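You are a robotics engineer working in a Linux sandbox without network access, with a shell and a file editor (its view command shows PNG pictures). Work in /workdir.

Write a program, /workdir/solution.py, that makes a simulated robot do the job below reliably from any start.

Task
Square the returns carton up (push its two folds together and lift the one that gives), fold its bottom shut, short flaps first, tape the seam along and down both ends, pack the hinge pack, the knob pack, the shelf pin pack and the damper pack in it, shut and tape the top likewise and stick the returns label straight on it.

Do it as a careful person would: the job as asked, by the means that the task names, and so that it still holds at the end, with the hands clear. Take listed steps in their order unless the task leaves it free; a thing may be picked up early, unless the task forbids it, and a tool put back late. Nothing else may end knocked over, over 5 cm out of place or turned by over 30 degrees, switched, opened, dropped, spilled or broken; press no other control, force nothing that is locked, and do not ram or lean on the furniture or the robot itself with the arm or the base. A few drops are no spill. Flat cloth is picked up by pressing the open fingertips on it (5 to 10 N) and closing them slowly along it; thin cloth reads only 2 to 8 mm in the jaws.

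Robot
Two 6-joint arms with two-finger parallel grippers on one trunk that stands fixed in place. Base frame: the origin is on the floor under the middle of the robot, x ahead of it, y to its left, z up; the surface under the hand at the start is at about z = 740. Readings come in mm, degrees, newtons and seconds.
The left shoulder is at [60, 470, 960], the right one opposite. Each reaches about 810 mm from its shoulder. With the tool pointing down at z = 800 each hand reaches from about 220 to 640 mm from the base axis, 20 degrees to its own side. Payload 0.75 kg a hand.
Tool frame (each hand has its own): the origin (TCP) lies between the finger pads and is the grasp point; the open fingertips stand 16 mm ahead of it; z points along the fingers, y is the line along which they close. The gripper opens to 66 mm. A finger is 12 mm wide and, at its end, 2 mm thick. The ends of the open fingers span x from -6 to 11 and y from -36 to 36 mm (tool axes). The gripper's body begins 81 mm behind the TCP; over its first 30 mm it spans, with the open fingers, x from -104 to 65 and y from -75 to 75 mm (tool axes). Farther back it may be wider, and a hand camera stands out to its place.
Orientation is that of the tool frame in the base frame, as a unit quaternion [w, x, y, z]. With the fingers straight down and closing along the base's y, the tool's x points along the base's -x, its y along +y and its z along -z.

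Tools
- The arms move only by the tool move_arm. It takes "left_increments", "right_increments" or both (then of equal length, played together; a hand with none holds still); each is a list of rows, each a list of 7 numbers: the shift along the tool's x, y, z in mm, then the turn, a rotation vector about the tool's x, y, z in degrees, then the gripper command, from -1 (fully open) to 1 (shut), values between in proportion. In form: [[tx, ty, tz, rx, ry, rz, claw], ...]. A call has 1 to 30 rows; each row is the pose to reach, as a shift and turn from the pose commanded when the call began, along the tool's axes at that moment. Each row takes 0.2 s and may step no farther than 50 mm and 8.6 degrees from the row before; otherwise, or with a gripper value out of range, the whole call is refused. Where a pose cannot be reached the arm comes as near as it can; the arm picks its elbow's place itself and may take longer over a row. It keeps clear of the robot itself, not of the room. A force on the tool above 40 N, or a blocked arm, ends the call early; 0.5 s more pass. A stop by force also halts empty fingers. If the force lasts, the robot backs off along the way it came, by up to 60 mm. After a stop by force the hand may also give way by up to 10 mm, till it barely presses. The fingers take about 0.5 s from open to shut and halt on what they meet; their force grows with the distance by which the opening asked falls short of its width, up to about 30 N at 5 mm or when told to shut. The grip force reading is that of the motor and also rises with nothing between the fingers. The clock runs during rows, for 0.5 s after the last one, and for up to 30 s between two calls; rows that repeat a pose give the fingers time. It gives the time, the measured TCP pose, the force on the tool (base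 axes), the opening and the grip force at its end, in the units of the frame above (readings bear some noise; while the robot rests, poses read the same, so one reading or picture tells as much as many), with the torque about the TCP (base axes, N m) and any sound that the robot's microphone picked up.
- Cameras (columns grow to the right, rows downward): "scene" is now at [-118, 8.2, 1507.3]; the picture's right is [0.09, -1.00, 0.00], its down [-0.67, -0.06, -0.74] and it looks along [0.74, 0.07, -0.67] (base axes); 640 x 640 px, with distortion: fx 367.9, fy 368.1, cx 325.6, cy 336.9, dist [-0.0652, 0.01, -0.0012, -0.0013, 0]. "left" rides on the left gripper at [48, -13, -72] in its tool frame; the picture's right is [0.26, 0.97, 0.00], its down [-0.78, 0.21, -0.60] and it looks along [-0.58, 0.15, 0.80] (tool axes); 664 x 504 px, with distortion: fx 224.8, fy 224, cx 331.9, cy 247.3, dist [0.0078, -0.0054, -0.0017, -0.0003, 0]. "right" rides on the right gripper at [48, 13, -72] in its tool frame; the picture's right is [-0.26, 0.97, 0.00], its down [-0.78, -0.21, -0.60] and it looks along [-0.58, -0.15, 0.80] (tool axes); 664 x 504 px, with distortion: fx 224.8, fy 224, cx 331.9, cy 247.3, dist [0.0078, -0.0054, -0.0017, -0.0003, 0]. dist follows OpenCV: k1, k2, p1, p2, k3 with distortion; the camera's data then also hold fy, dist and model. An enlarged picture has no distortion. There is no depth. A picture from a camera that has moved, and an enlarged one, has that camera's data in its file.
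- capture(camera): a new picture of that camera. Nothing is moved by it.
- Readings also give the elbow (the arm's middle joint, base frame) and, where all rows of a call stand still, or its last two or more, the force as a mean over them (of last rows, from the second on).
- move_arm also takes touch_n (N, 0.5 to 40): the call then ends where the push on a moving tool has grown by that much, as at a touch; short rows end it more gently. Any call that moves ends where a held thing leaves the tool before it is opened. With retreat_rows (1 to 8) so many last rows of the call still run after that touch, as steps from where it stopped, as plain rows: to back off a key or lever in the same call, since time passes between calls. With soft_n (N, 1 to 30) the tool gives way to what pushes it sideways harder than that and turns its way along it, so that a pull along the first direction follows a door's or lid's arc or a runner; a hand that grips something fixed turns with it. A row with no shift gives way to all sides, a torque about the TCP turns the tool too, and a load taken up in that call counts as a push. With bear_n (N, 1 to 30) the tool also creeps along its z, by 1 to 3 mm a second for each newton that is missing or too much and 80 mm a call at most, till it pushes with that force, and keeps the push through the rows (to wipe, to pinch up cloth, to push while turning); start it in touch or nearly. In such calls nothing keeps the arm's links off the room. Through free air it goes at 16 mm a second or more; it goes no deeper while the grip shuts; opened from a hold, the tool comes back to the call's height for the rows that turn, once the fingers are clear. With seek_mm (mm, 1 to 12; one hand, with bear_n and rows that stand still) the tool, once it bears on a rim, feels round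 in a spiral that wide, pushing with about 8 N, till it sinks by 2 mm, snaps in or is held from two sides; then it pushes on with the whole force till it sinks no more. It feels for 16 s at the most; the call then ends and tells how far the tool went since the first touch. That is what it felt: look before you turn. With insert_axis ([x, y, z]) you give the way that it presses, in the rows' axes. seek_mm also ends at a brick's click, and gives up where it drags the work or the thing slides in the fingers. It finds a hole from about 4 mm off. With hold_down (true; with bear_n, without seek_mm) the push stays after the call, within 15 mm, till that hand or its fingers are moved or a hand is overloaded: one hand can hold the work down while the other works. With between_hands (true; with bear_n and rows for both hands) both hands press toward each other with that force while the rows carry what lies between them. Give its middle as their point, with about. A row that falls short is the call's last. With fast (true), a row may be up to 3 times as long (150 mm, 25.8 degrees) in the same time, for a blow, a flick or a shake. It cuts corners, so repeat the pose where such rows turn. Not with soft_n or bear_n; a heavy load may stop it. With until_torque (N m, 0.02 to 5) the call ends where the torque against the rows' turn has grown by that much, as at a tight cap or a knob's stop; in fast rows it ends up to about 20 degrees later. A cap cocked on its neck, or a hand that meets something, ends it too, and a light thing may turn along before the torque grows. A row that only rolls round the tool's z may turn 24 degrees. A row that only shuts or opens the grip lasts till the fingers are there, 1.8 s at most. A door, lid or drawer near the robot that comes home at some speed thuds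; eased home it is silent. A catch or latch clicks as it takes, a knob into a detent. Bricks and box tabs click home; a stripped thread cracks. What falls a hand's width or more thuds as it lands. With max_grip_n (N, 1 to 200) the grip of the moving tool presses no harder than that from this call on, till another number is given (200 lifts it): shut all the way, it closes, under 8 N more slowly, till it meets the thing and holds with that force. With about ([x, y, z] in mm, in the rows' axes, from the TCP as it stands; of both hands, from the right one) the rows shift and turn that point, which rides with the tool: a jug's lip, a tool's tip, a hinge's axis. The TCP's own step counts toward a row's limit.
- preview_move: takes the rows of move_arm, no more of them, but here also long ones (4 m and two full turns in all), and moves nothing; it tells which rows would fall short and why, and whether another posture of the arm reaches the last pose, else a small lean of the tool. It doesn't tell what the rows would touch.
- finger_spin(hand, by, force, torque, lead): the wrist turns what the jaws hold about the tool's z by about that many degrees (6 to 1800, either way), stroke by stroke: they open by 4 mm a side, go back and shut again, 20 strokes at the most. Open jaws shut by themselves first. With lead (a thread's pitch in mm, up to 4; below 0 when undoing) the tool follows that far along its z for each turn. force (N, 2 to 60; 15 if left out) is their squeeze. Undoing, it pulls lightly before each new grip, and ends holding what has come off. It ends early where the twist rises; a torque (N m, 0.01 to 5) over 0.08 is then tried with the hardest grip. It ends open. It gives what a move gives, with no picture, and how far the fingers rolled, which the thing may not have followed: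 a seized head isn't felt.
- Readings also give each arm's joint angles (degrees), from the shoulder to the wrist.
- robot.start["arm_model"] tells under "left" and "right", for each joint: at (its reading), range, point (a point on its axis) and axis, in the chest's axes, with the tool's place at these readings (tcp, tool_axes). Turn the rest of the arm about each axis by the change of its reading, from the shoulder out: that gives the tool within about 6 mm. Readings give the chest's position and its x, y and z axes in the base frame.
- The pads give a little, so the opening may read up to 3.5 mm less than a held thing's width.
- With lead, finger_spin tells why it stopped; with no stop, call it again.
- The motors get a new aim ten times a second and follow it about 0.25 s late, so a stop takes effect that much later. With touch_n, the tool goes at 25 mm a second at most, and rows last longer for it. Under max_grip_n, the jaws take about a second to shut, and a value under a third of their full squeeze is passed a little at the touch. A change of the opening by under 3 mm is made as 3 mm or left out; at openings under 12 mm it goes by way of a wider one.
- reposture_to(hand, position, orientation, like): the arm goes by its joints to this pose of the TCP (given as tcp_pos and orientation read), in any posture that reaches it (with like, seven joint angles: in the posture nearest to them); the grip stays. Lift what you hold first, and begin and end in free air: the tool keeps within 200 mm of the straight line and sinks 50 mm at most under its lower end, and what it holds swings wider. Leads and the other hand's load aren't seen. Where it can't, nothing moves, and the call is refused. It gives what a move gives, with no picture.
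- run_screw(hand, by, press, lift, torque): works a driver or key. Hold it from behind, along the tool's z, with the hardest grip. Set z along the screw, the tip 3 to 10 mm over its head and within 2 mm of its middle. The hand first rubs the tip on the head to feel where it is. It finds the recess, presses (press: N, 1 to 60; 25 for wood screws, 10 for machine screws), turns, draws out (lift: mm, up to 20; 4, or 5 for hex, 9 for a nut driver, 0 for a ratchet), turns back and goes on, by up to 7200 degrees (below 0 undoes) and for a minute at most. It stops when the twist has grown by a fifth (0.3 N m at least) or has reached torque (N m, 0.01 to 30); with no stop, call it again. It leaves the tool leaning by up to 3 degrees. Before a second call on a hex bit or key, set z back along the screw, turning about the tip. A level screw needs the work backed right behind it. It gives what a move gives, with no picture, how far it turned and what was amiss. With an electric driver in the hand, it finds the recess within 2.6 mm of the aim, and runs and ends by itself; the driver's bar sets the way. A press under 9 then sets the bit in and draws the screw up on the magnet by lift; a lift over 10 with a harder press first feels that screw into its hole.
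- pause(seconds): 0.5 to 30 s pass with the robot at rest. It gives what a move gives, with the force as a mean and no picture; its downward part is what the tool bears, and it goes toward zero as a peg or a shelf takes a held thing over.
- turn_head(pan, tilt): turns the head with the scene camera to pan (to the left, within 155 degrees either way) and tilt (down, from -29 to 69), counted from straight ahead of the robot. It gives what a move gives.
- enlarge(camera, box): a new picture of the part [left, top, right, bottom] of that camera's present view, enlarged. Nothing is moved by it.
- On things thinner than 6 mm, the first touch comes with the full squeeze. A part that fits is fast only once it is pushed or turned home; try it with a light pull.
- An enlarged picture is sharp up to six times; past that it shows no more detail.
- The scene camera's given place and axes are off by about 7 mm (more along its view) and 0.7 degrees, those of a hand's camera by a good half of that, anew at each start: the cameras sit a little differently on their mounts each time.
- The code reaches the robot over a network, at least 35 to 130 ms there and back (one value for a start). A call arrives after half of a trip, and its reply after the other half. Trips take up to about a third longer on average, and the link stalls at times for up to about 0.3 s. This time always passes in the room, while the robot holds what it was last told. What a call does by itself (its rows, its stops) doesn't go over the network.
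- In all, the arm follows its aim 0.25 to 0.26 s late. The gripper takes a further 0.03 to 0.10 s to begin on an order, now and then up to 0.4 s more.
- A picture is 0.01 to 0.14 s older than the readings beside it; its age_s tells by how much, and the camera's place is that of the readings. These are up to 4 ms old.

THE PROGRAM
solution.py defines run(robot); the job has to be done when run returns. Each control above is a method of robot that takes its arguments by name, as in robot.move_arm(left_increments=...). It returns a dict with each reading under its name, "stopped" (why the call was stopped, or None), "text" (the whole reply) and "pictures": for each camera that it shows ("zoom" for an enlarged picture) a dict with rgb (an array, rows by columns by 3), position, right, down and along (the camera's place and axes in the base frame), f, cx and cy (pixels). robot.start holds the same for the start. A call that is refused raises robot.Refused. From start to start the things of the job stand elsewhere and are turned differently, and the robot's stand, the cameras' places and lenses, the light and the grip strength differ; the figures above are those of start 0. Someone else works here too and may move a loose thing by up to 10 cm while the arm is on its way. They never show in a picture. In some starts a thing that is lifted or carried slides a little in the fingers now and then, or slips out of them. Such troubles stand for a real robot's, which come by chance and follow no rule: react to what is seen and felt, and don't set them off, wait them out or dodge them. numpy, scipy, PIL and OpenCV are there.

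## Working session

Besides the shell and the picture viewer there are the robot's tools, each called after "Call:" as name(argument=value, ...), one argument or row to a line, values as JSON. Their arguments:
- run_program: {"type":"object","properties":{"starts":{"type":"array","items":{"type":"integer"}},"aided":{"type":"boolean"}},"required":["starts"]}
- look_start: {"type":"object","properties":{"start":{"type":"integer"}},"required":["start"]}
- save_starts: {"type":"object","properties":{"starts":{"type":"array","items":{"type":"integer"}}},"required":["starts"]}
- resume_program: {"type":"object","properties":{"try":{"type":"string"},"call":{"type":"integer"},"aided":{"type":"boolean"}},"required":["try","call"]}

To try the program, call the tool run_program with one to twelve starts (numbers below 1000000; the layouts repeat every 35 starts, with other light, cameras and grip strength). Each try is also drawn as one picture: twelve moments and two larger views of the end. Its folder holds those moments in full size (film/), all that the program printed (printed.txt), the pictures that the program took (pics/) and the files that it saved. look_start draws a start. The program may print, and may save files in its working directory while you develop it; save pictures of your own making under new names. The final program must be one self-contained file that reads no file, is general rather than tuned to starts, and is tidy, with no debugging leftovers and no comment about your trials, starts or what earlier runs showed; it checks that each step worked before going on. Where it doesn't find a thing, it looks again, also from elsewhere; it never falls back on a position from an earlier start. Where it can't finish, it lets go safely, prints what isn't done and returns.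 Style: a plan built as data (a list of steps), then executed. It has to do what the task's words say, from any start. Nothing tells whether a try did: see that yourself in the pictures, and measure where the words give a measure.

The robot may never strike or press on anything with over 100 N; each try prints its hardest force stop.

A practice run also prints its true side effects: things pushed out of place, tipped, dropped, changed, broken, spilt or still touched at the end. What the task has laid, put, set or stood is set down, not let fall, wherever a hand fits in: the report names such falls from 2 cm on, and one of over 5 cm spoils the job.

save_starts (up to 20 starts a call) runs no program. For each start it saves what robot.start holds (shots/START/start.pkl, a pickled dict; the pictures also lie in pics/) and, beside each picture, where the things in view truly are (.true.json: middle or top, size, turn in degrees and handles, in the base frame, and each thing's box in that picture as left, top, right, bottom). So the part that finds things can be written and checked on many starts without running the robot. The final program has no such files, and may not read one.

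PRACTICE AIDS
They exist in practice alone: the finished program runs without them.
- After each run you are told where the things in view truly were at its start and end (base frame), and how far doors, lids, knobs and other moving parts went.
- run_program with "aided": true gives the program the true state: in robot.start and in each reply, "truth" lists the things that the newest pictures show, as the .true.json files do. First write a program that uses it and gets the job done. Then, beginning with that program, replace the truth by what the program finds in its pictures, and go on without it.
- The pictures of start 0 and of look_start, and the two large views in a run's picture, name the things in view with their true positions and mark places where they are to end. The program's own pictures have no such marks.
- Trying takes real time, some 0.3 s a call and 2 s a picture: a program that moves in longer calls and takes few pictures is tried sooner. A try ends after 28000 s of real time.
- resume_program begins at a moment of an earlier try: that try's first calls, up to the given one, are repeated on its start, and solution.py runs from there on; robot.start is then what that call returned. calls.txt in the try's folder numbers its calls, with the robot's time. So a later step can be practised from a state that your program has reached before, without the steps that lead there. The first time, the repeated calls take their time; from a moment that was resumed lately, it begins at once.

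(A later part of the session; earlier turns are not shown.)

View /workdir/my/ends114.png

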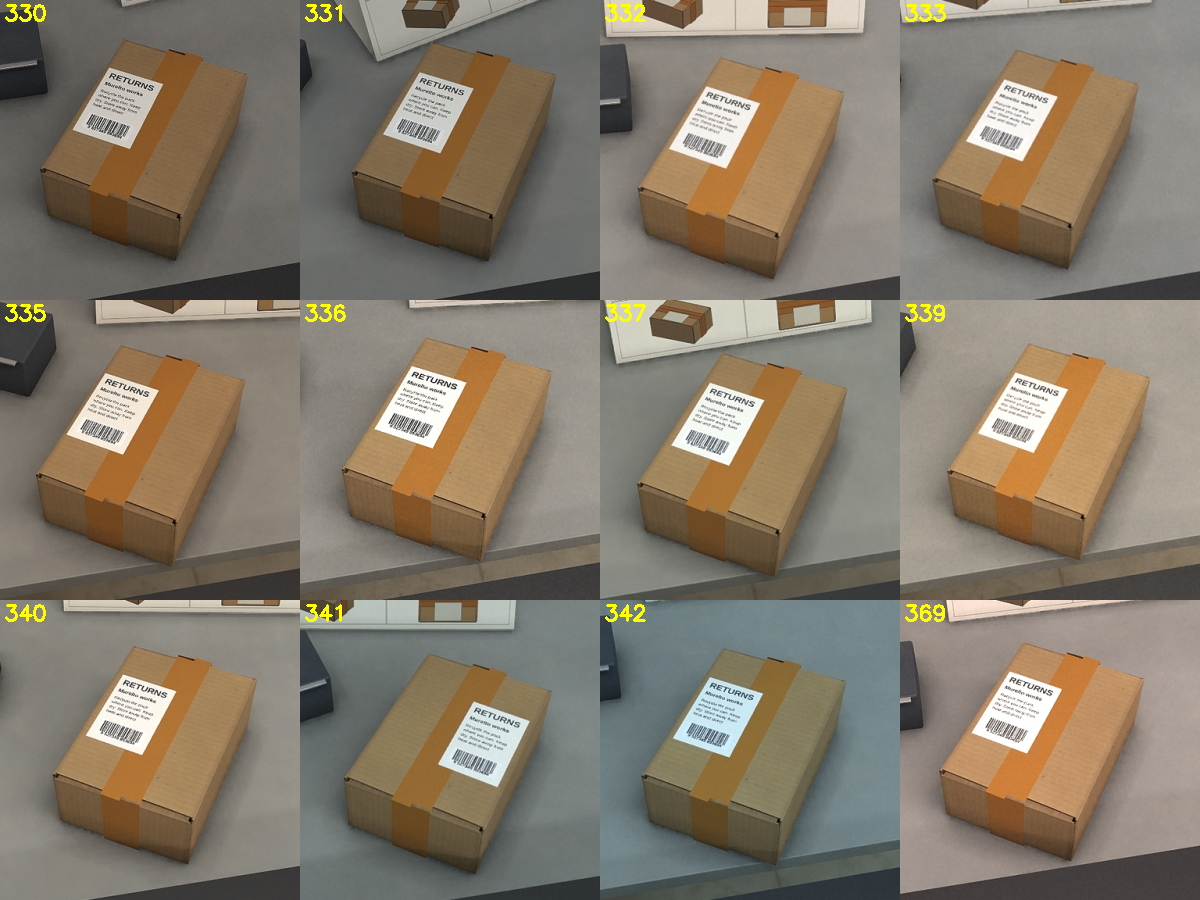

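View /workdir/my/hidden114.png

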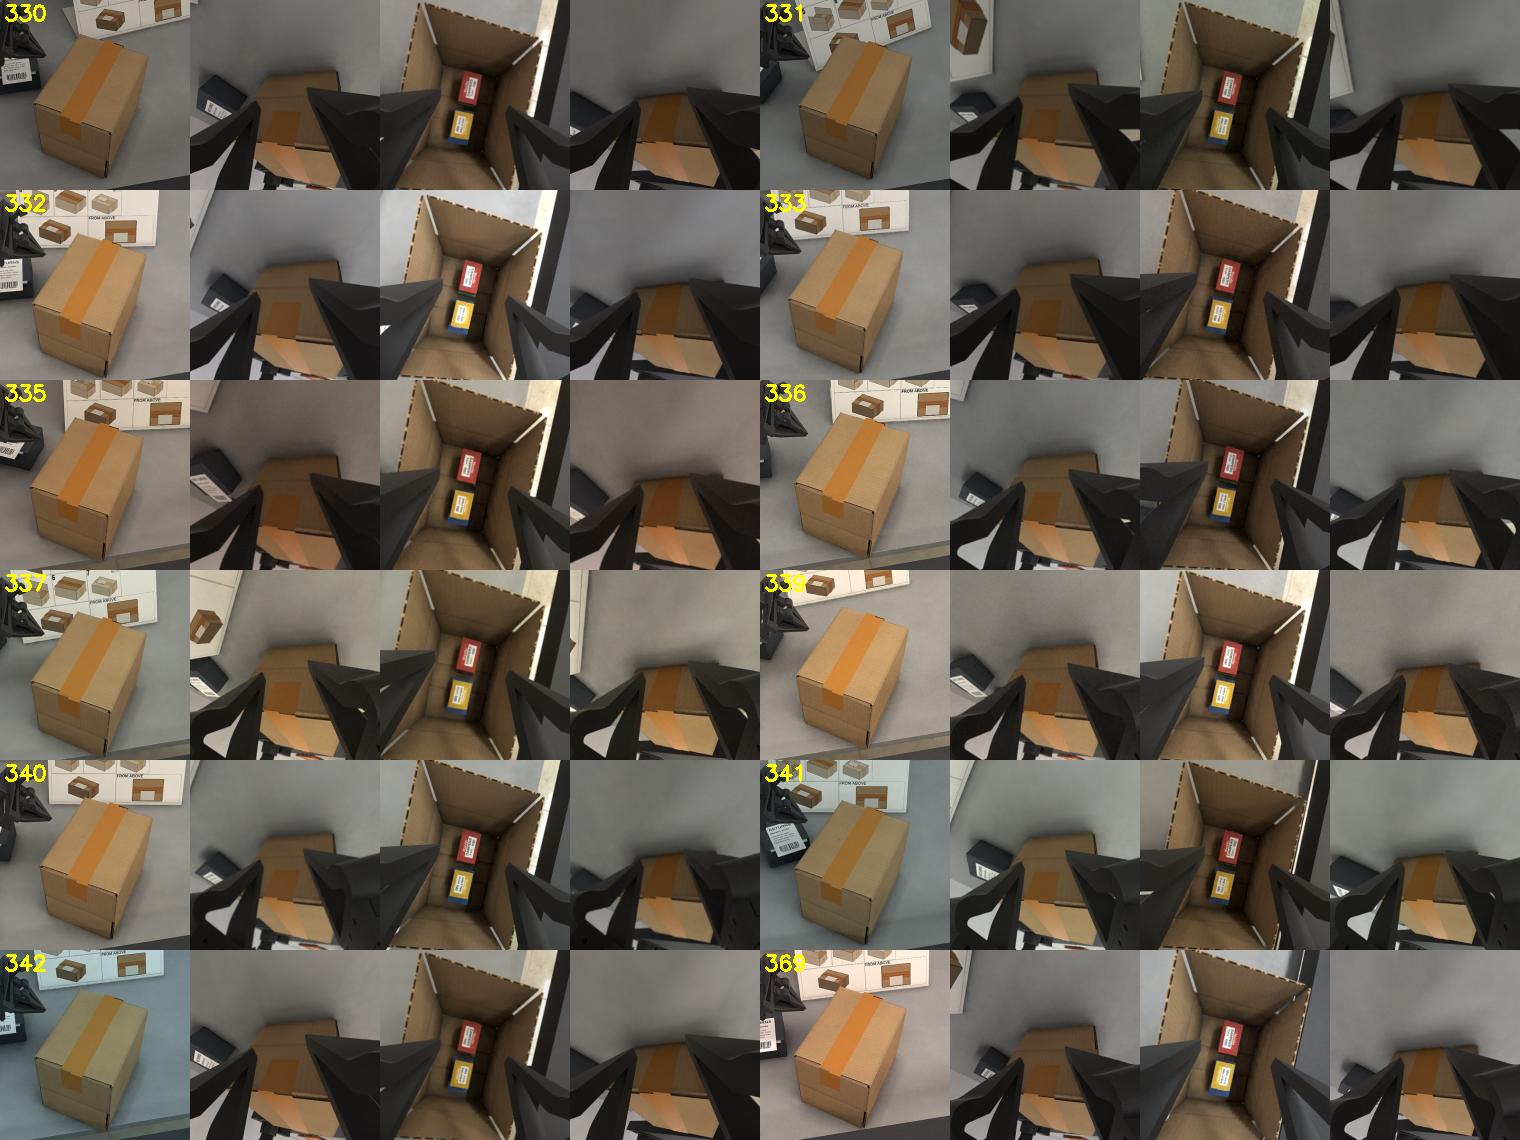

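```bash
cd /workdir && for s in 337 339 336; do echo "== $s"; head -60 runs/114_start$s/printed.txt; done; ls runs/114_start337; grep -n -i -E "block|outside" runs/114_start337/calls.txt | head
```

```text
== 337
square the carton up: a move ended early (stopped in row 17 (right hand): the arm was blocked (hand on something outside); the commanded pose is now the measured one)
Done.
== 339
pack the knob pack: the fingers have missed the knob pack
pack the knob pack: the fingers have missed the knob pack
Done.
== 336
pack the hinge pack: the fingers have missed the hinge pack
Done.
calls.txt
film
film.png
pics
printed.txt
solution.py
```

```bash
cd /workdir && cat pics.py; head -90 runs/114_start337/calls.txt | cut -c1-200
```

```text
"""pics.py RUN START COLS WIDTH n n n ... (or a-b): the program's pictures side by side -> my/m.png"""
import sys,glob,cv2,numpy as np,os
run,start,cols,w=map(int,sys.argv[1:5]); ims=[]
fs=sorted(glob.glob(f'/workdir/runs/{run:03d}_start{start}/pics/*.png'))
for a in sys.argv[5:]:
    kind=''.join(c for c in a if c.isalpha()); a=''.join(c for c in a if not c.isalpha()); lo,hi=(a.split('-')*2)[:2]
    for f in fs:
        n=f.split('/')[-1]
        if int(lo)<=int(n.split('_')[0])<=int(hi) and n.split('_')[1].startswith(kind):
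            im=cv2.imread(f); im=cv2.resize(im,(w,im.shape[0]*w//im.shape[1]),interpolation=cv2.INTER_AREA); M=np.zeros((w,w,3),np.uint8); M[:len(im)]=im[:w]
            cv2.putText(M,n[:-4],(4,18),0,.6,(0,255,255),2); ims.append(M)
ims+=[ims[0]*0]*(-len(ims)%cols)
cv2.imwrite(os.environ.get('O','/workdir/my/m.png'),np.vstack([np.hstack(ims[k:k+cols]) for k in range(0,len(ims),cols)]))
1 0.8 s reposture_to
2 1.6 s reposture_to
3 5.1 s move_arm
4 6.3 s turn_head
5 6.4 s capture
6 6.6 s enlarge
7 6.7 s enlarge
8 13.1 s move_arm
9 17.9 s move_arm
10 18.0 s capture
11 21.4 s move_arm
12 21.5 s capture
13 25.0 s move_arm
14 25.1 s capture
15 28.2 s move_arm
16 28.3 s capture
17 31.6 s move_arm
18 31.7 s capture
19 36.2 s move_arm
20 40.6 s move_arm
21 40.7 s capture
22 45.0 s move_arm
23 49.2 s move_arm
24 53.4 s move_arm
25 57.6 s move_arm
26 57.7 s capture
27 62.0 s move_arm
28 66.2 s move_arm
29 66.3 s capture
30 69.6 s move_arm
31 69.7 s capture
32 75.4 s move_arm
33 75.5 s capture
34 79.6 s move_arm
35 79.7 s capture
36 83.8 s move_arm
37 83.9 s capture
38 86.7 s move_arm
39 86.8 s enlarge
40 87.0 s enlarge
41 102.8 s enlarge
42 107.6 s move_arm
43 107.7 s capture
44 109.8 s move_arm
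45 111.9 s move_arm
46 113.5 s move_arm
47 117.6 s move_arm
48 119.5 s move_arm
49 121.0 s move_arm
50 122.4 s move_arm
51 122.5 s capture
52 125.8 s move_arm
53 125.9 s enlarge
54 131.1 s move_arm
55 131.2 s capture
56 133.3 s move_arm
57 135.3 s move_arm
58 137.0 s move_arm
59 139.8 s move_arm
60 141.6 s move_arm
61 143.1 s move_arm
62 144.4 s move_arm
63 144.6 s capture
64 150.3 s move_arm
65 150.4 s enlarge
66 155.2 s move_arm
67 155.2 s capture
68 157.4 s move_arm
69 159.4 s move_arm
70 161.1 s move_arm
71 165.1 s move_arm
72 169.2 s move_arm
73 171.0 s move_arm
74 172.4 s move_arm
75 173.8 s move_arm
76 173.9 s capture
77 178.0 s move_arm
78 178.2 s enlarge
79 179.8 s enlarge
80 180.6 s enlarge
81 186.8 s move_arm
82 191.0 s move_arm
83 191.1 s enlarge
84 192.8 s move_arm
85 194.7 s move_arm
86 196.1 s move_arm
87 197.7 s move_arm
88 199.8 s move_arm
89 202.8 s move_arm
90 206.6 s move_arm
```

```bash
cd /workdir && ls runs/114_start337/pics | head -120 | tr '\n' ' '; echo; ls runs/114_start337/pics | wc -l; sed -n 90,135p runs/114_start337/calls.txt | tr '\n' ';'; grep -n "^def \|^class \|    def " solution.py | cut -c1-110
```

```text
000_left.json 000_left.png 000_right.json 000_right.png 000_scene.json 000_scene.png 006_scene.json 006_scene.png 007_zoom.json 007_zoom.png 008_zoom.json 008_zoom.png 012_left.json 012_left.png 015_left.json 015_left.png 017_left.json 017_left.png 020_left.json 020_left.png 022_left.json 022_left.png 026_left.json 026_left.png 033_right.json 033_right.png 037_right.json 037_right.png 040_right.json 040_right.png 043_right.json 043_right.png 045_right.json 045_right.png 048_right.json 048_right.png 050_zoom.json 050_zoom.png 051_zoom.json 051_zoom.png 052_zoom.json 052_zoom.png 055_left.json 055_left.png 065_left.json 065_left.png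 068_zoom.json 068_zoom.png 070_right.json 070_right.png 080_right.json 080_right.png 083_zoom.json 083_zoom.png 085_left.json 085_left.png 096_left.json 096_left.png 098_zoom.json 098_zoom.png 100_zoom.json 100_zoom.png 101_zoom.json 101_zoom.png 105_zoom.json 105_zoom.png 122_zoom.json 122_zoom.png 123_zoom.json 123_zoom.png 124_zoom.json 124_zoom.png 125_zoom.json 125_zoom.png 126_zoom.json 126_zoom.png 127_zoom.json 127_zoom.png 128_zoom.json 128_zoom.png 129_zoom.json 129_zoom.png 133_zoom.json 133_zoom.png 143_zoom.json 143_zoom.png 148_zoom.json 148_zoom.png 161_zoom.json 161_zoom.png 162_left.json 162_left.png 163_right.json 163_right.png 164_zoom.json 164_zoom.png 170_zoom.json 170_zoom.png 175_zoom.json 175_zoom.png 180_zoom.json 180_zoom.png 181_left.json 181_left.png 182_right.json 182_right.png 189_zoom.json 189_zoom.png 198_zoom.json 198_zoom.png 199_left.json 199_left.png 200_right.json 200_right.png 203_zoom.json 203_zoom.png 212_zoom.json 212_zoom.png 213_left.json 213_left.png 
308
90 206.6 s move_arm;91 207.4 s reposture_to;92 208.2 s reposture_to;93 210.1 s move_arm;94 214.9 s move_arm;95 215.7 s reposture_to;96 220.0 s move_arm;97 220.8 s reposture_to;98 220.9 s enlarge;99 221.7 s enlarge;100 221.8 s enlarge;101 222.0 s enlarge;102 222.2 s enlarge;103 222.4 s enlarge;104 223.9 s enlarge;105 224.7 s enlarge;106 230.4 s move_arm;107 234.7 s move_arm;108 234.8 s enlarge;109 236.7 s move_arm;110 238.1 s move_arm;111 240.0 s move_arm;112 241.4 s move_arm;113 243.4 s move_arm;114 246.4 s move_arm;115 250.5 s move_arm;116 251.7 s move_arm;117 251.8 s enlarge;118 255.5 s move_arm;119 261.1 s move_arm;120 263.1 s move_arm;121 263.2 s enlarge;122 265.0 s move_arm;123 266.4 s move_arm;124 271.6 s move_arm;125 277.3 s move_arm;126 279.3 s move_arm;127 281.1 s move_arm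;128 286.8 s move_arm;129 288.6 s move_arm;130 290.4 s move_arm;131 292.0 s move_arm;132 292.1 s enlarge;133 292.5 s capture;134 292.6 s capture;135 293.4 s enlarge;18:class Trouble(Exception):
22:class Unreachable(Trouble):
33:def vec(*numbers):
37:def norm(v):
41:def unit(v):
45:def sin(degrees):
49:def cos(degrees):
53:def angle_of(x, y):
57:def wrap(degrees, period=360):
61:def turn(rotation_vector):
66:def turn_of(matrix):
71:def axes(z, x=None, y=None):
78:class Pose:
81:    def __init__(self, p=(0, 0, 0), R=np.eye(3)):
84:    def __matmul__(self, other):
89:    def __add__(self, shift):
92:    def __sub__(self, shift):
96:    def inverse(self):
100:    def yaw(self):
103:    def nudged(self, change):
107:    def slid(self, change):
111:    def swung(self, rotation_vector, about):
116:    def toward(self, other, share):
120:def placing(point, at, R):
125:def apart(one, other, period=360):
130:def block(centre, size):
135:def drum(centre, radius, height, sides=24):
142:def box_distance(box, points):
149:def gap_to(boxes, points):
167:def other_hand(hand):
171:def joint_turns(axis, degrees):
182:class Arm:
188:    def __init__(self, name):
203:    def chain(self, q):
215:    def nominal(self, q):
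219:    def footing(self, error):
222:    def pose_at(self, q, error=None):
227:    def pose(self):
231:    def target(self):
234:    def nominal_postures(self, pose):
251:    def postures(self, pose, margin=3):
256:    def posture(self, pose, near):
262:    def track(self, q, poses):
274:    def torques(self, q, force, at):
279:    def lag(self, q, drift):
291:    def hand_balls(self, opening):
300:    def balls(self, q, opening=None, carried=None):
311:class Press(Pose):
314:    def __init__(self, pose, force, at=TIP):
327:class View:
330:    def __init__(self, picture, balance=None):
342:    def grey(self):
349:    def mask(self, colour):
366:    def pixels(self, points):
377:    def on_level(self, pixels, z):
384:    def sample(image, pixels, outside=0.0):
389:    def silhouette(self, shape):
396:    def outline(self, shape, step):
422:    def match(self, shape, colour, reach, step=6):
438:    def misfit(self, shape, match):
444:    def agreement(self, shape, colour):
452:    def shows(self, colour, points):
456:    def blobs(self, colour, convex=False):
465:def fit_outlines(sights, spread, reaches=(16, 10, 6, 3), start=None):
478:        def errors(trial):
489:def moved(pose, shape):
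493:def find_on_table(view, shape, colour, rest, yaws, seed=None, anchor=(0, 0, 0), sign=None, last=None, sure
500:    def refined(guess, wide):
504:    def has_sign(pose):
523:        def overlap(shadow):
570:class Carton:
578:    def __init__(self, pose, corner=90.0, upper=0.0, lower=0.0):
586:    def but(self, **changes):
589:    def rolled(self, tilt):
593:    def changed(self, change):
597:    def plates(self):
612:    def shape(self):
615:    def fitted(self, views):
622:    def sought(self, view):
628:def has_handle(view, gun):
632:def lies_on_feeder(view, label):
666:class Rig:
669:    def __init__(self, robot):
684:    def call(self, control, **arguments):
690:    def read(self, reply):
701:    def width(self, hand):
706:    def relax(self, hand):
718:    def play(self, rows, opening=None, **options):
746:    def move(self, speed=150, dwell=0, opening=None, **paths):
770:    def leg(arm, state, waypoint):
780:    def rows_for(arm, states, speed):
789:    def aim_for(arm, state):
796:    def grip(self, force=200, **openings):
806:    def clearance(self, hand, postures, ignore=(), opening=None, carried=None):
817:    def way_is_clear(self, hand, corners, margin=28):
826:    def route(self, hand, end):
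830:        def raised(q, height, back):
848:    def posture_for(self, hand, poses):
859:    def room_for(self, hand, poses, ignore=(), opening=None, carried=None):
872:    def travel(self, hand, goal, then=(), opening=None):
882:    def follow_route(self, hand, end, opening=None):
891:    def rest(self):
898:    def look(self, camera="scene", at=None, span=500):
918:def resample(rows, times, new_times):
922:def eased(rows):
939:class Job:
942:    def __init__(self, robot):
955:    def note(self, name, pose):
960:    def note_carton(self, carton):
966:    def note_held(self, hand, name, hold):
973:    def note_empty(self, hand):
977:    def views(self, near, span):
990:    def find(self, name, *views):
999:    def see_carton(self, *guesses, views=(), hands=()):
1003:            def score(carton):
1014:    def check_carton(self):
1020:def survey(job):
1029:    def find_all():
1047:def choose_spots(job):
1049:    def room(x, y):
1063:def leaflet_in(view):
1071:def calibrate(job, views, shots):
1078:    def split(x):
1081:    def sights(x):
1119:def both(rig, way, **options):
1124:def take_stations(job, way):
1132:def leaning(degrees):
1137:def in_order(cost, *choices):
1142:def pack_opening(name):
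1147:def feel_level(rig, hand, pose):
1157:def drag(rig, opening, force, height=50, **ways):
1173:class Lift:
1176:    def __init__(self, job, hand, name, hold, above):
1179:    def room(self, poses):
1185:def lifts(job, hand, name):
1199:def plan_carry(job, hand, name, goals, height, tilts=(0,)):
1210:def carry(job, lift, goal, over):
1233:def set_down(job, hand, goal):
1244:def footprint(name, pose):
1249:def work_area(job):
1255:def others_than(job, name):
1260:def free_places(job, name, xs, ys, yaws, area=()):
1268:def plan_drag(job, name):
1273:    def touching(short, aside, hand, lean, shift=0 * X):
1283:    def cost(shift):
1297:def slide_pack(job, name, hand, touch, end):
1306:def park(job, names):
1330:def make_room(job):
1347:def is_in_carton(job, name):
1355:def pack(job, name):
1381:def from_end(end, pitch, roll=0):
1387:class Squaring:
1390:    def __init__(self, carton):
1396:    def lifter(self, corner):
1400:    def backing(self, corner):
1405:    def push(self, corner):
1409:    def opened(self, corner):
1413:    def room(self, job):
1423:def see_lying_carton(job):
1427:def draw_near(job):
1429:    def touch(pose, along, lean=0, heading=0):
1433:    def suits_left(way):
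1457:def square_up(job):
1492:def swing_over(job, hands, poses, force):
1498:    def clamp(pose, side):
1509:def stand_up(job):
1518:    def hands(pose, end):
1538:def see_taped_carton(job):
1548:def turn_over(job):
1550:    def hands(pose, end):
1568:def shove(job, spot):
1572:    def at_corner(pose, end, gap=0, force=0):
1578:    def way(end):
1581:    def room(hand, pitch):
1605:def on_flap(pose, out, fold, R, reach, gap, force):
1613:def on_long_flap(pose, end, fold, force=0, gap=0):
1619:def spread_long_flaps(job):
1621:    def inside(end, fold):
1631:def fold_short_flaps(job):
1635:    def pushing(end, fold, force=0, gap=0):
1638:    def push(folds, force, **options):
1660:def crease_long_flap(job, side):
1664:    def fork(end, along, height, roll=0, force=0, opening=OPEN):
1669:    def way_in(end):
1672:    def way_out(end):
1675:    def rolled(end, rolls, opening=OPEN):
1693:def press_long_flaps(job):
1716:def gun_hold(lean):
1721:def roomiest(rig, choices, way):
1727:def best_hold(rig, gun):
1732:def free_gun(job):
1749:def see_gun(job):
1762:def take_gun(job):
1778:def see_gun_in_hand(job):
1783:    def sights(change):
1794:def put_gun_back(job):
1811:def roller(job, x, z, tilt, force=0 * X, y=0, pry=0):
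1822:def stroke(job, places, force, y=0, pressing=False):
1851:def run_gun(job):
1889:def bare_part(job):
1899:def tape(job):
1923:def laying(label, hold):
1928:def dabbing(label, pitch):
1930:    def at(x, height, force):
1937:def label_ways(job):
1953:def make_way_for_label(job):
1955:    def will_do(pose):
1978:def see_label(job, near):
1988:def peel_label(job):
2006:def pin_label(job):
2013:def lay_label(job):
2037:def press_label(job):
2054:def clear_hands(job):
2080:def look_again(job):
2095:def closing(end):
2126:def carry_out(job, title, action, *arguments):
2145:def run(robot):
```

```bash
cd /workdir && sed -n 1381,1510p solution.py; sed -n 1173,1243p solution.py; sed -n 1347,1380p solution.py; python3 pics.py 114 337 4 380 129-164
```

```text
def from_end(end, pitch, roll=0):
    """A tool that comes from one end of the carton, pointing down by `pitch`; with no roll its housing is below."""
    up = vec(-end * sin(pitch), 0, cos(pitch))
    return axes((-end * cos(pitch), 0, -sin(pitch)), x=up * cos(roll) - Y * sin(roll))


class Squaring:
    """Where the hands go to square a carton that lies on its front wall."""

    def __init__(self, carton):
        self.carton, self.along = carton, carton.pose.R[:, 0]
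        fold = carton.pose.p - self.along * (LENGTH + WIDTH * cos(carton.corner)) / 2
        self.base = Pose((*fold[:2], TABLE), turn(carton.pose.yaw * Z))
        self.stop = self.base @ placing(TIP, -5 * X, leaning(23))  # the left hand at the fold that stays down

    def lifter(self, corner):
        """The right hand at the fold that gives."""
        return self.base @ placing(TIP, (LENGTH + 8 + WIDTH * cos(corner), 0, WIDTH * sin(corner) - 4), axes(-Z, x=X))

    def backing(self, corner):
        """The left hand at the wall that has come up."""
        tip = self.base @ vec(51.4 * cos(corner) / sin(corner) - 6, 0, 55)
        return placing(TIP, tip, turn(min(self.base.yaw, -85) * Z) @ leaning(60))

    def push(self, corner):
        """The force that bends the four creases."""
        return self.along * min(16, 300 * (LENGTH + WIDTH * cos(corner)) / (LENGTH * WIDTH * sin(corner)))

    def opened(self, corner):
        shift = self.along * WIDTH / 2 * (cos(corner) - cos(self.carton.corner))
        return self.carton.but(pose=self.carton.pose + shift, corner=corner)

    def room(self, job):
        """How far the carton and the hands keep from all else."""
        rig, aside = job.rig, 20 * self.along
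        return min(gap_to(others_than(job, "carton"), np.vstack(self.carton.shape)),
                   rig.room_for("left", [self.stop - aside + 45 * Z, self.stop - aside, self.stop + 2 * aside],
                                ["carton", "table"], 40),
                   rig.room_for("left", [self.backing(62), self.backing(115)], ["carton"], 40),
                   rig.room_for("right", [self.lifter(FLAT) + aside, self.lifter(115)], ["carton", "table"], 50))


def see_lying_carton(job):
    return job.see_carton(*(job.carton.but(corner=corner) for corner in (FLAT, 30, 65, 90)))


def draw_near(job):
    """Slides and turns the flat carton to where both hands have room at its folds; the left hand helps if it can."""
    def touch(pose, along, lean=0, heading=0):
        tip = (*(pose @ (along * X))[:2], TABLE + 10 + along / 50 + lean / 12)
        return placing(TIP, tip, turn(heading * Z) @ leaning(lean))

    def suits_left(way):
        return job.rig.room_for("left", [way[0] + 50 * Z, *way, way[1] + 60 * Z], ["carton", "table"], 30) > 5

    flat = Carton(Pose(job.spots["turning"] @ (X * WIDTH / 2), LYING), FLAT)
    places = (flat.pose + (x, y, 0) for x, y in in_order(np.hypot, range(-48, 37, 12), range(-60, 37, 12)))
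    goal = max(places, key=lambda place: min(Squaring(flat.but(pose=place)).room(job), 25))
    for _ in range(5):
        carton = see_lying_carton(job)
        flat, height = Squaring(carton).opened(FLAT), 45 + WIDTH * sin(carton.corner)
        ends = flat.pose, goal
        askew = abs(ends[0].yaw - goal.yaw) > (11 if job.again else 6)
        if carton.corner > 45 or not askew and apart(*ends) < (50 if Squaring(flat).room(job) > 10 else 18):
            return
        lefts = ([touch(end, along, lean, -60) for end in ends]
                 for lean, along in product((40, 30, 20), (-140, -165, -185)))
        left = askew and next(filter(suits_left, lefts), None)
        if left:
            drag(job.rig, 30, 12, height, left=left, right=[touch(end, 140) for end in ends])
        else:
            along = 140 if askew and apart(*ends, 1) < 25 else 0
            drag(job.rig, OPEN, 14, height, right=[touch(end, along, heading=end.yaw + 90) + 3 * Z for end in ends])
    raise Trouble("the flat carton does not come along")


def square_up(job):
    """Pushes the two folds together, lifts the one that gives, and bends the walls a little past square."""
    if job.again:
        draw_near(job)
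    rig, carton = job.rig, see_lying_carton(job)
    work = Squaring(carton)
    along, stop, lifter, backing, push = work.along, work.stop, work.lifter, work.backing, work.push
    first = min(max(carton.corner, FLAT), 62)
    beside = {"left": stop - 14 * along, "right": lifter(first) + 20 * along}
    for hand, opening in (("left", 40), ("right", 50)):
        rig.travel(hand, beside[hand] + 45 * Z, [beside[hand]], opening=opening)
    if apart(job.see_carton().pose, carton.pose) > 12:
        raise Trouble("the carton has been moved")
    rig.move(speed=100, left=beside["left"] + 6 * Z, right=beside["right"] + 4 * Z)
    stop += (feel_level(rig, "left", beside["left"]) + 1) * Z
    level = feel_level(rig, "right", beside["right"] - 2 * Z) * Z if first < 5 else 0 * Z
    rig.move(speed=60, left=[stop - 14 * along, stop], right=[beside["right"] + level, lifter(first) + level])
    for corners, speed, dwell in (([first], 50, 2), ([4, 7, 12], 15, 0), ([18, 22, 26, 30, 35, 42, 50, 62], 50, 0)):
        corners = [max(corner, first) for corner in corners]
        rig.move(speed=speed, dwell=dwell, left=[Press(stop, .8 * push(corner)) for corner in corners],
                 right=[Press(lifter(corner) + level, -push(corner)) for corner in corners])
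    rig.move(speed=80, left=stop - 10 * along + 5 * Z, right=lifter(62))
    if job.see_carton(work.opened(62), work.opened(FLAT)).corner < 40:
        raise Trouble("the fold has not come up")
    rig.move(opening=40 if work.base.yaw < -80 else 14, left=[backing(90), backing(62)])
    corners = np.linspace(62, 112, 7)
    rig.move(speed=70, dwell=12, left=[Press(backing(corner), 1.4 * push(corner)) for corner in corners],
             right=[Press(lifter(corner), -1.4 * push(corner)) for corner in corners])
    corners = np.linspace(112, 90, 4)
    rig.move(speed=70, left=[backing(corner) - 6 * along for corner in corners],
             right=[lifter(corner) + 3 * along for corner in corners])
    if abs(job.see_carton(work.opened(90)).corner - 90) > 15:
        raise Trouble("the carton has not come square")


def swing_over(job, hands, poses, force):
    """Lifts the carton between the hands, takes it through the poses and sets it down on the bench."""
    rig = job.rig
    end = Pose((*job.spots["bench"].p[:2], poses[-1].p[2]), poses[-1].R)
    lifted = [pose + 32 * Z for pose in poses + [end + (poses[-1].p - end.p) * Y, end]]  # round the label feeder

    def clamp(pose, side):
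        return Press(hands(pose, side), -side * force * pose.R[:, 0])

    both(rig, lambda side: [hands(poses[0], side), clamp(poses[0], side)], speed=60, dwell=2)
    both(rig, lambda side: [clamp(pose, side) for pose in lifted], speed=110)
    both(rig, lambda side: clamp(end, side), speed=40)
    both(rig, lambda side: hands(end, side), speed=40)
    job.note_carton(job.carton.but(pose=end))
    both(rig, lambda side: hands(end, side) + 55 * side * end.R[:, 0], speed=90)


def stand_up(job):
    """Clamps the squared carton by its end walls and stands it on its top flaps."""
class Lift:
    """A way for a hand to take a pack: the tool's pose in the pack's frame, and the pose it comes from."""

    def __init__(self, job, hand, name, hold, above):
        self.job, self.hand, self.name, self.hold, self.above = job, hand, name, hold, above

    def room(self, poses):
        balls = LOADS[self.name][2]
        return self.job.rig.room_for(self.hand, poses, [self.name], pack_opening(self.name),
                                     np.c_[self.hold.inverse @ balls[:, :3], balls[:, 3]])


def lifts(job, hand, name):
    """The ways for a hand to take a pack, the plainest first."""
    place, size = job.places[name], PACKS[name][1]
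    for flip, lean, offset, slant in in_order(
            lambda flip, lean, offset, slant: abs(lean - 5) + 1.5 * abs(offset) + 9 * slant,
            (0, 180), (-30, -15, 0, 8, 16, 24, 32, 42), (0, -10, 10, -20, 20), (0, 1)):
        hold = placing(3 * X, (offset, 0, size[2] / 2 - 7), turn(flip * Z) @ leaning(lean))
        grasp = place @ hold
        lift = Lift(job, hand, name, hold, grasp + 25 * Z - 60 * grasp.R[:, 2] if slant else grasp + 60 * Z)
        if (job.rig.room_for(hand, [lift.above, grasp], [name], pack_opening(name), RAIL_ROOM) > 3
                and lift.room([grasp + 5 * Z, lift.above]) > 3):
            yield lift


def plan_carry(job, hand, name, goals, height, tilts=(0,)):
    """The plainest way for a hand to take a pack and set it down, from a height, on one of the goals."""
    for lift in lifts(job, hand, name):
        for goal in (goal.slid((0, 0, flip)) for goal in goals for flip in (0, 180)):
            down = goal @ lift.hold
            for over in (down.swung(-tilt * X, goal.p) + (height + tilt) * Z for tilt in tilts):
                if lift.room([over, down + 30 * Z, down + 8 * Z]) > 6:
                    return lift, goal, over
    return None


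def carry(job, lift, goal, over):
    """Takes a pack and sets it down; gives its height, as it may lie on its side."""
    rig, hand, name, hold = job.rig, lift.hand, lift.name, lift.hold
    arm, before, sides = rig.arms[hand], job.places[name], PACKS[name][1][1:]
    rig.travel(other_hand(hand), REST)
    rig.travel(hand, lift.above, [before @ hold], opening=pack_opening(name))
    now = job.find(name, rig.look(hand))
    if apart(before, now, 180) > 16 or apart(arm.target, lift.above) > 1:
        raise Trouble(f"the {name} has been moved")
    rig.move(speed=90, dwell=1, **{hand: before @ hold + (now.p - before.p)})
    rig.grip(PACK_GRIP, **{hand: 0})
    width = rig.width(hand)
    if np.abs(sides - width).min() > 6:
        raise Trouble(f"the fingers have missed the {name}")
    job.note_held(hand, name, hold)
    rig.move(speed=100, **{hand: [arm.target + 8 * Z, lift.above]})
    rig.travel(hand, over, [goal @ hold + 30 * Z, goal @ hold])
    if rig.width(hand) < width - 12:
        raise Trouble(f"the {name} has slipped out")
    set_down(job, hand, goal)
    return max(sides, key=lambda side: abs(side - width))


def set_down(job, hand, goal):
    """Lowers the held pack on to its goal, lets go and rises again."""
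    rig, (name, hold) = job.rig, job.held[hand]
    over, down = rig.arms[hand].target, goal @ hold
    rig.move(speed=110, dwell=1, **{hand: [down + 30 * Z, down + 2 * Z]})
    job.note_empty(hand)
    rig.grip(**{hand: pack_opening(name)})
    job.note(name, goal)
    rig.move(**{hand: [down + 30 * Z, over]})


def is_in_carton(job, name):
    """Looks into the carton with the left hand's camera."""
    rig, pose = job.rig, job.carton.pose
    rig.travel("left", pose @ Pose((-10, 0, 195), leaning(35) @ turn(180 * Z)), opening=OPEN)
    view = rig.look("left")
    return view.mask(PACKS[name][0])[view.silhouette([pose @ block((0, 0, 0), (LENGTH, WIDTH, HEIGHT))])].sum() > 400


def pack(job, name):
    """Sets a pack down in the carton, on its floor or on another pack."""
    (along, under), height = PILES[name], PACKS[name][1][2]
    seat = Pose((along, 0, 5 - HEIGHT / 2 + job.pile_heights.get(under, 0) + height / 2))
    if not (job.again and is_in_carton(job, name)):
        for _ in range(3):
            carton = job.note_carton(shove(job, "bench").but(upper=0))  # its outline does not tell how the flaps lean
            way = plan_carry(job, "left", name, [carton.pose @ seat], 178 - seat.p[2], tilts=(0, 12, 24))
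            if way:
                break
            park(job, [name])
        else:
            raise Unreachable(f"there is no way to put the {name} in the carton")
        height = carry(job, *way)
        if not is_in_carton(job, name):
            raise Trouble(f"the {name} is not to be seen in the carton")
    job.packed[name], job.pile_heights[name] = seat, height


# ------------------------------------------------------- erecting the carton

NEAR, FAR = -1, 1  # the carton's long sides
FOLDS = np.array([(0, 0, 0, 0), (0, 50, 0, 50), (0, 86, 42, 86), (42, 86, 42, 86), (52, 89, 52, 89),
                  (90, 90, 90, 90)])  # the angles to which the flaps spring back after each stage of shutting them
```

View /workdir/my/m.png

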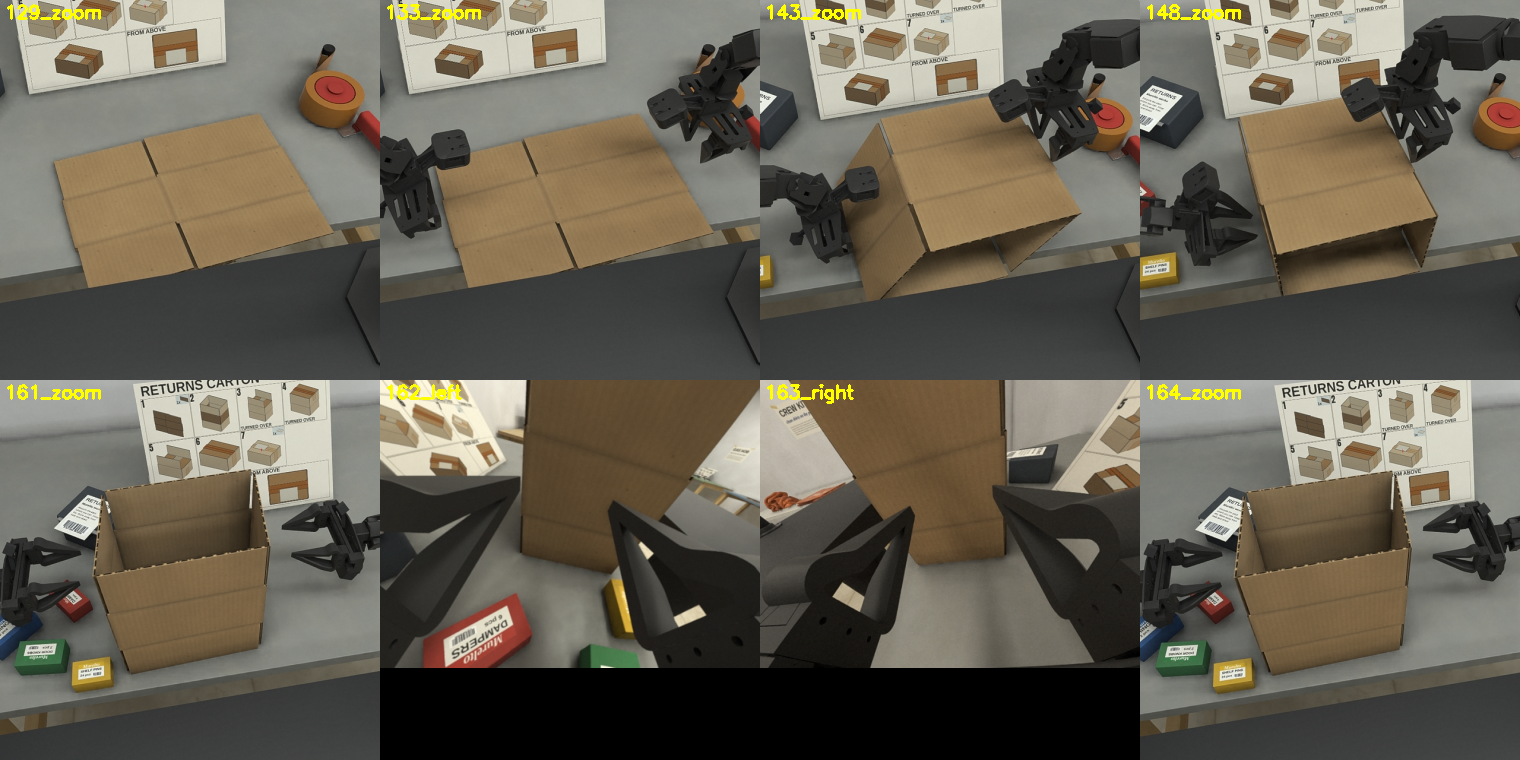

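```bash
cd /workdir && O=/workdir/my/b337.png python3 pics.py 114 337 4 380 100-127; ls runs/114_start339/pics | grep png | tr '\n' ' ' | sed 's/.png//g'; echo; ls runs/114_start336/pics | grep png | tr '\n' ' ' | sed 's/.png//g'
```

```text
000_left 000_right 000_scene 006_scene 007_zoom 008_zoom 012_left 015_left 017_left 020_left 022_left 026_left 033_right 037_right 040_right 043_right 045_right 048_right 050_zoom 051_zoom 052_zoom 055_left 067_left 069_zoom 070_zoom 072_zoom 076_zoom 087_zoom 092_zoom 105_zoom 106_left 107_right 108_zoom 111_zoom 117_zoom 122_zoom 123_left 124_right 128_zoom 138_zoom 139_left 140_right 143_zoom 153_zoom 154_left 155_right 162_zoom 168_zoom 169_left 170_right 171_zoom 177_zoom 181_zoom 182_left 183_right 187_zoom 190_right 198_zoom 199_right 200_zoom 202_zoom 209_zoom 210_right 216_zoom 217_right 232_zoom 233_right 259_zoom 263_right 265_zoom 268_right 272_zoom 274_zoom 278_zoom 282_zoom 283_left 284_right 285_zoom 291_zoom 298_zoom 299_left 300_right 301_zoom 306_left 314_left 315_zoom 317_left 328_left 329_zoom 332_left 340_zoom 341_zoom 343_left 344_zoom 345_left 346_zoom 347_left 348_zoom 349_left 350_zoom 354_left 362_zoom 363_zoom 365_left 366_zoom 367_left 368_zoom 369_left 370_zoom 371_left 372_zoom 376_left 387_left 388_zoom 391_left 402_left 403_zoom 405_left 415_left 416_zoom 420_zoom 425_zoom 429_zoom 430_left 431_right 435_zoom 444_zoom 445_left 446_right 449_zoom 457_zoom 458_left 459_right 466_zoom 471_zoom 472_left 473_right 474_zoom 479_zoom 483_zoom 485_left 486_right 489_zoom 492_right 499_zoom 500_right 501_zoom 503_zoom 509_zoom 511_right 517_zoom 518_right 531_zoom 532_right 558_zoom 561_right 563_zoom 567_right 571_zoom 572_zoom 574_zoom 580_zoom 593_zoom 594_zoom 
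000_left 000_right 000_scene 006_scene 007_zoom 008_zoom 012_left 015_left 017_left 020_left 022_left 026_left 033_right 037_right 040_right 043_right 045_right 048_right 050_zoom 051_zoom 052_zoom 055_left 065_left 068_zoom 075_left 078_zoom 080_left 090_left 092_zoom 095_right 104_right 106_zoom 109_left 118_left 120_zoom 121_zoom 128_zoom 138_zoom 139_zoom 143_zoom 154_zoom 159_zoom 171_zoom 172_left 173_right 174_zoom 178_zoom 183_zoom 188_zoom 189_left 190_right 194_zoom 203_zoom 204_left 205_right 208_zoom 217_zoom 218_left 219_right 226_zoom 232_zoom 233_left 234_right 235_zoom 240_zoom 245_zoom 246_left 247_right 250_zoom 254_right 261_zoom 262_right 263_zoom 265_zoom 272_zoom 273_right 279_zoom 280_right 294_zoom 295_right 321_zoom 324_right 326_zoom 329_right 334_zoom 335_zoom 339_zoom 343_zoom 344_left 345_right 346_zoom 352_zoom 359_zoom 360_left 361_right 362_zoom 366_left 373_zoom 374_zoom 376_left 377_zoom 378_left 379_zoom 380_left 381_zoom 382_left 383_zoom 384_left 385_zoom 388_left 400_left 401_zoom 403_left 412_left 413_zoom 416_left 426_left 427_zoom 430_left 440_left 441_zoom 444_left 455_left 456_zoom 459_zoom 464_zoom 468_zoom 469_left 470_right 475_zoom 483_zoom 484_left 485_right 488_zoom 497_zoom 498_left 499_right 505_zoom 510_zoom 511_left 512_right 513_zoom 518_zoom 522_zoom 523_left 524_right 527_zoom 530_right 537_zoom 538_right 539_zoom 541_zoom 548_zoom 549_right 555_zoom 556_right 569_zoom 570_right 596_zoom 599_right 601_zoom 605_right 609_zoom 610_zoom 612_zoom 618_zoom 631_zoom 632_zoom 
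```

View /workdir/my/b337.png

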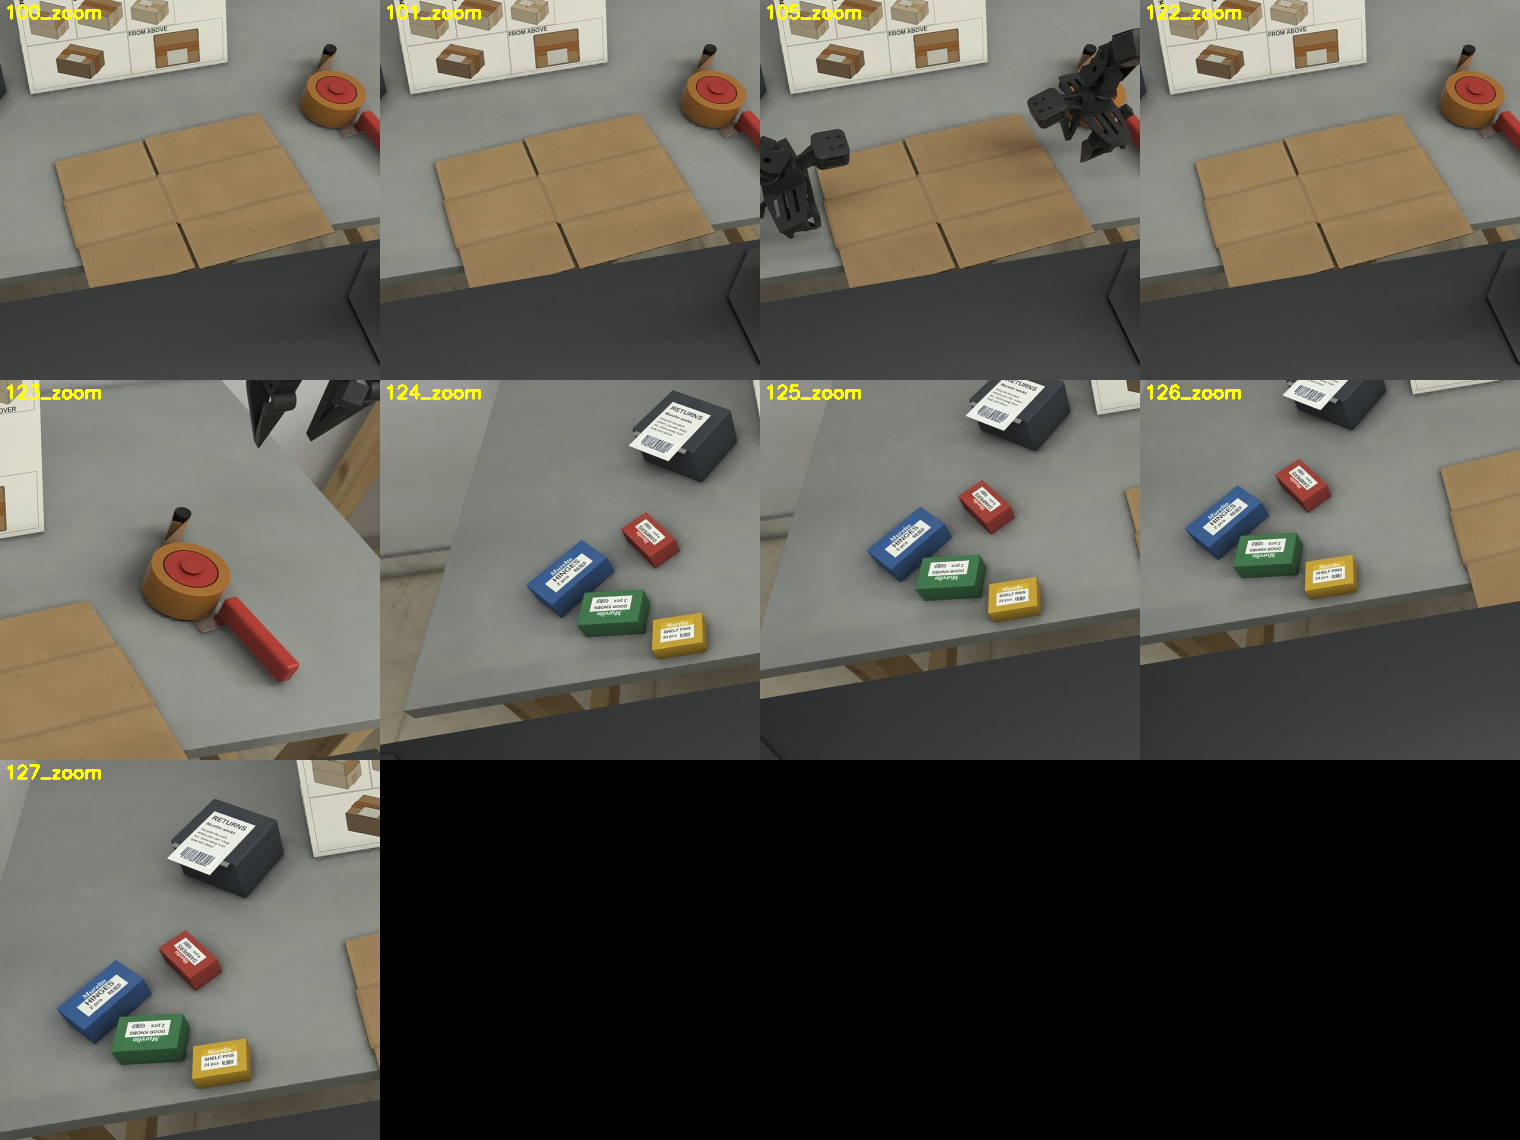

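```bash
cd /workdir && O=/workdir/my/b339.png python3 pics.py 114 339 4 380 329-341 346 354-362 368 376 && O=/workdir/my/b336.png python3 pics.py 114 336 4 380 362-374 377 379 388; sed -n 1142,1146p solution.py; grep -n "^PACKS" -A6 solution.py; grep -n "PACK_GRIP =" solution.py; sed -n 796,805p solution.py
```

```text
def pack_opening(name):
    """How far the fingers open to take or leave a pack."""
    return min(PACKS[name][1][1] + 16, OPEN)


543:PACKS = {  # colour, size
544-    "hinge pack": ("blue", vec(95, 55, 38)),
545-    "knob pack": ("green", vec(80, 50, 36)),
546-    "shelf pin pack": ("yellow", vec(65, 45, 30)),
547-    "damper pack": ("red", vec(75, 45, 32)),
548-}
549-
1115:PACK_GRIP = 15
    def grip(self, force=200, **openings):
        """Sets the opening of one or both hands."""
        if all((self.arms[hand].opening, self.arms[hand].squeeze) == (openings[hand], force) for hand in openings):
            return
        for hand, opening in openings.items():
            self.arms[hand].opening, self.arms[hand].squeeze = opening, force
        self.play({hand: [self.arms[hand].aim] * 3 for hand in openings}, max_grip_n=force)

    # Keeping clear
```

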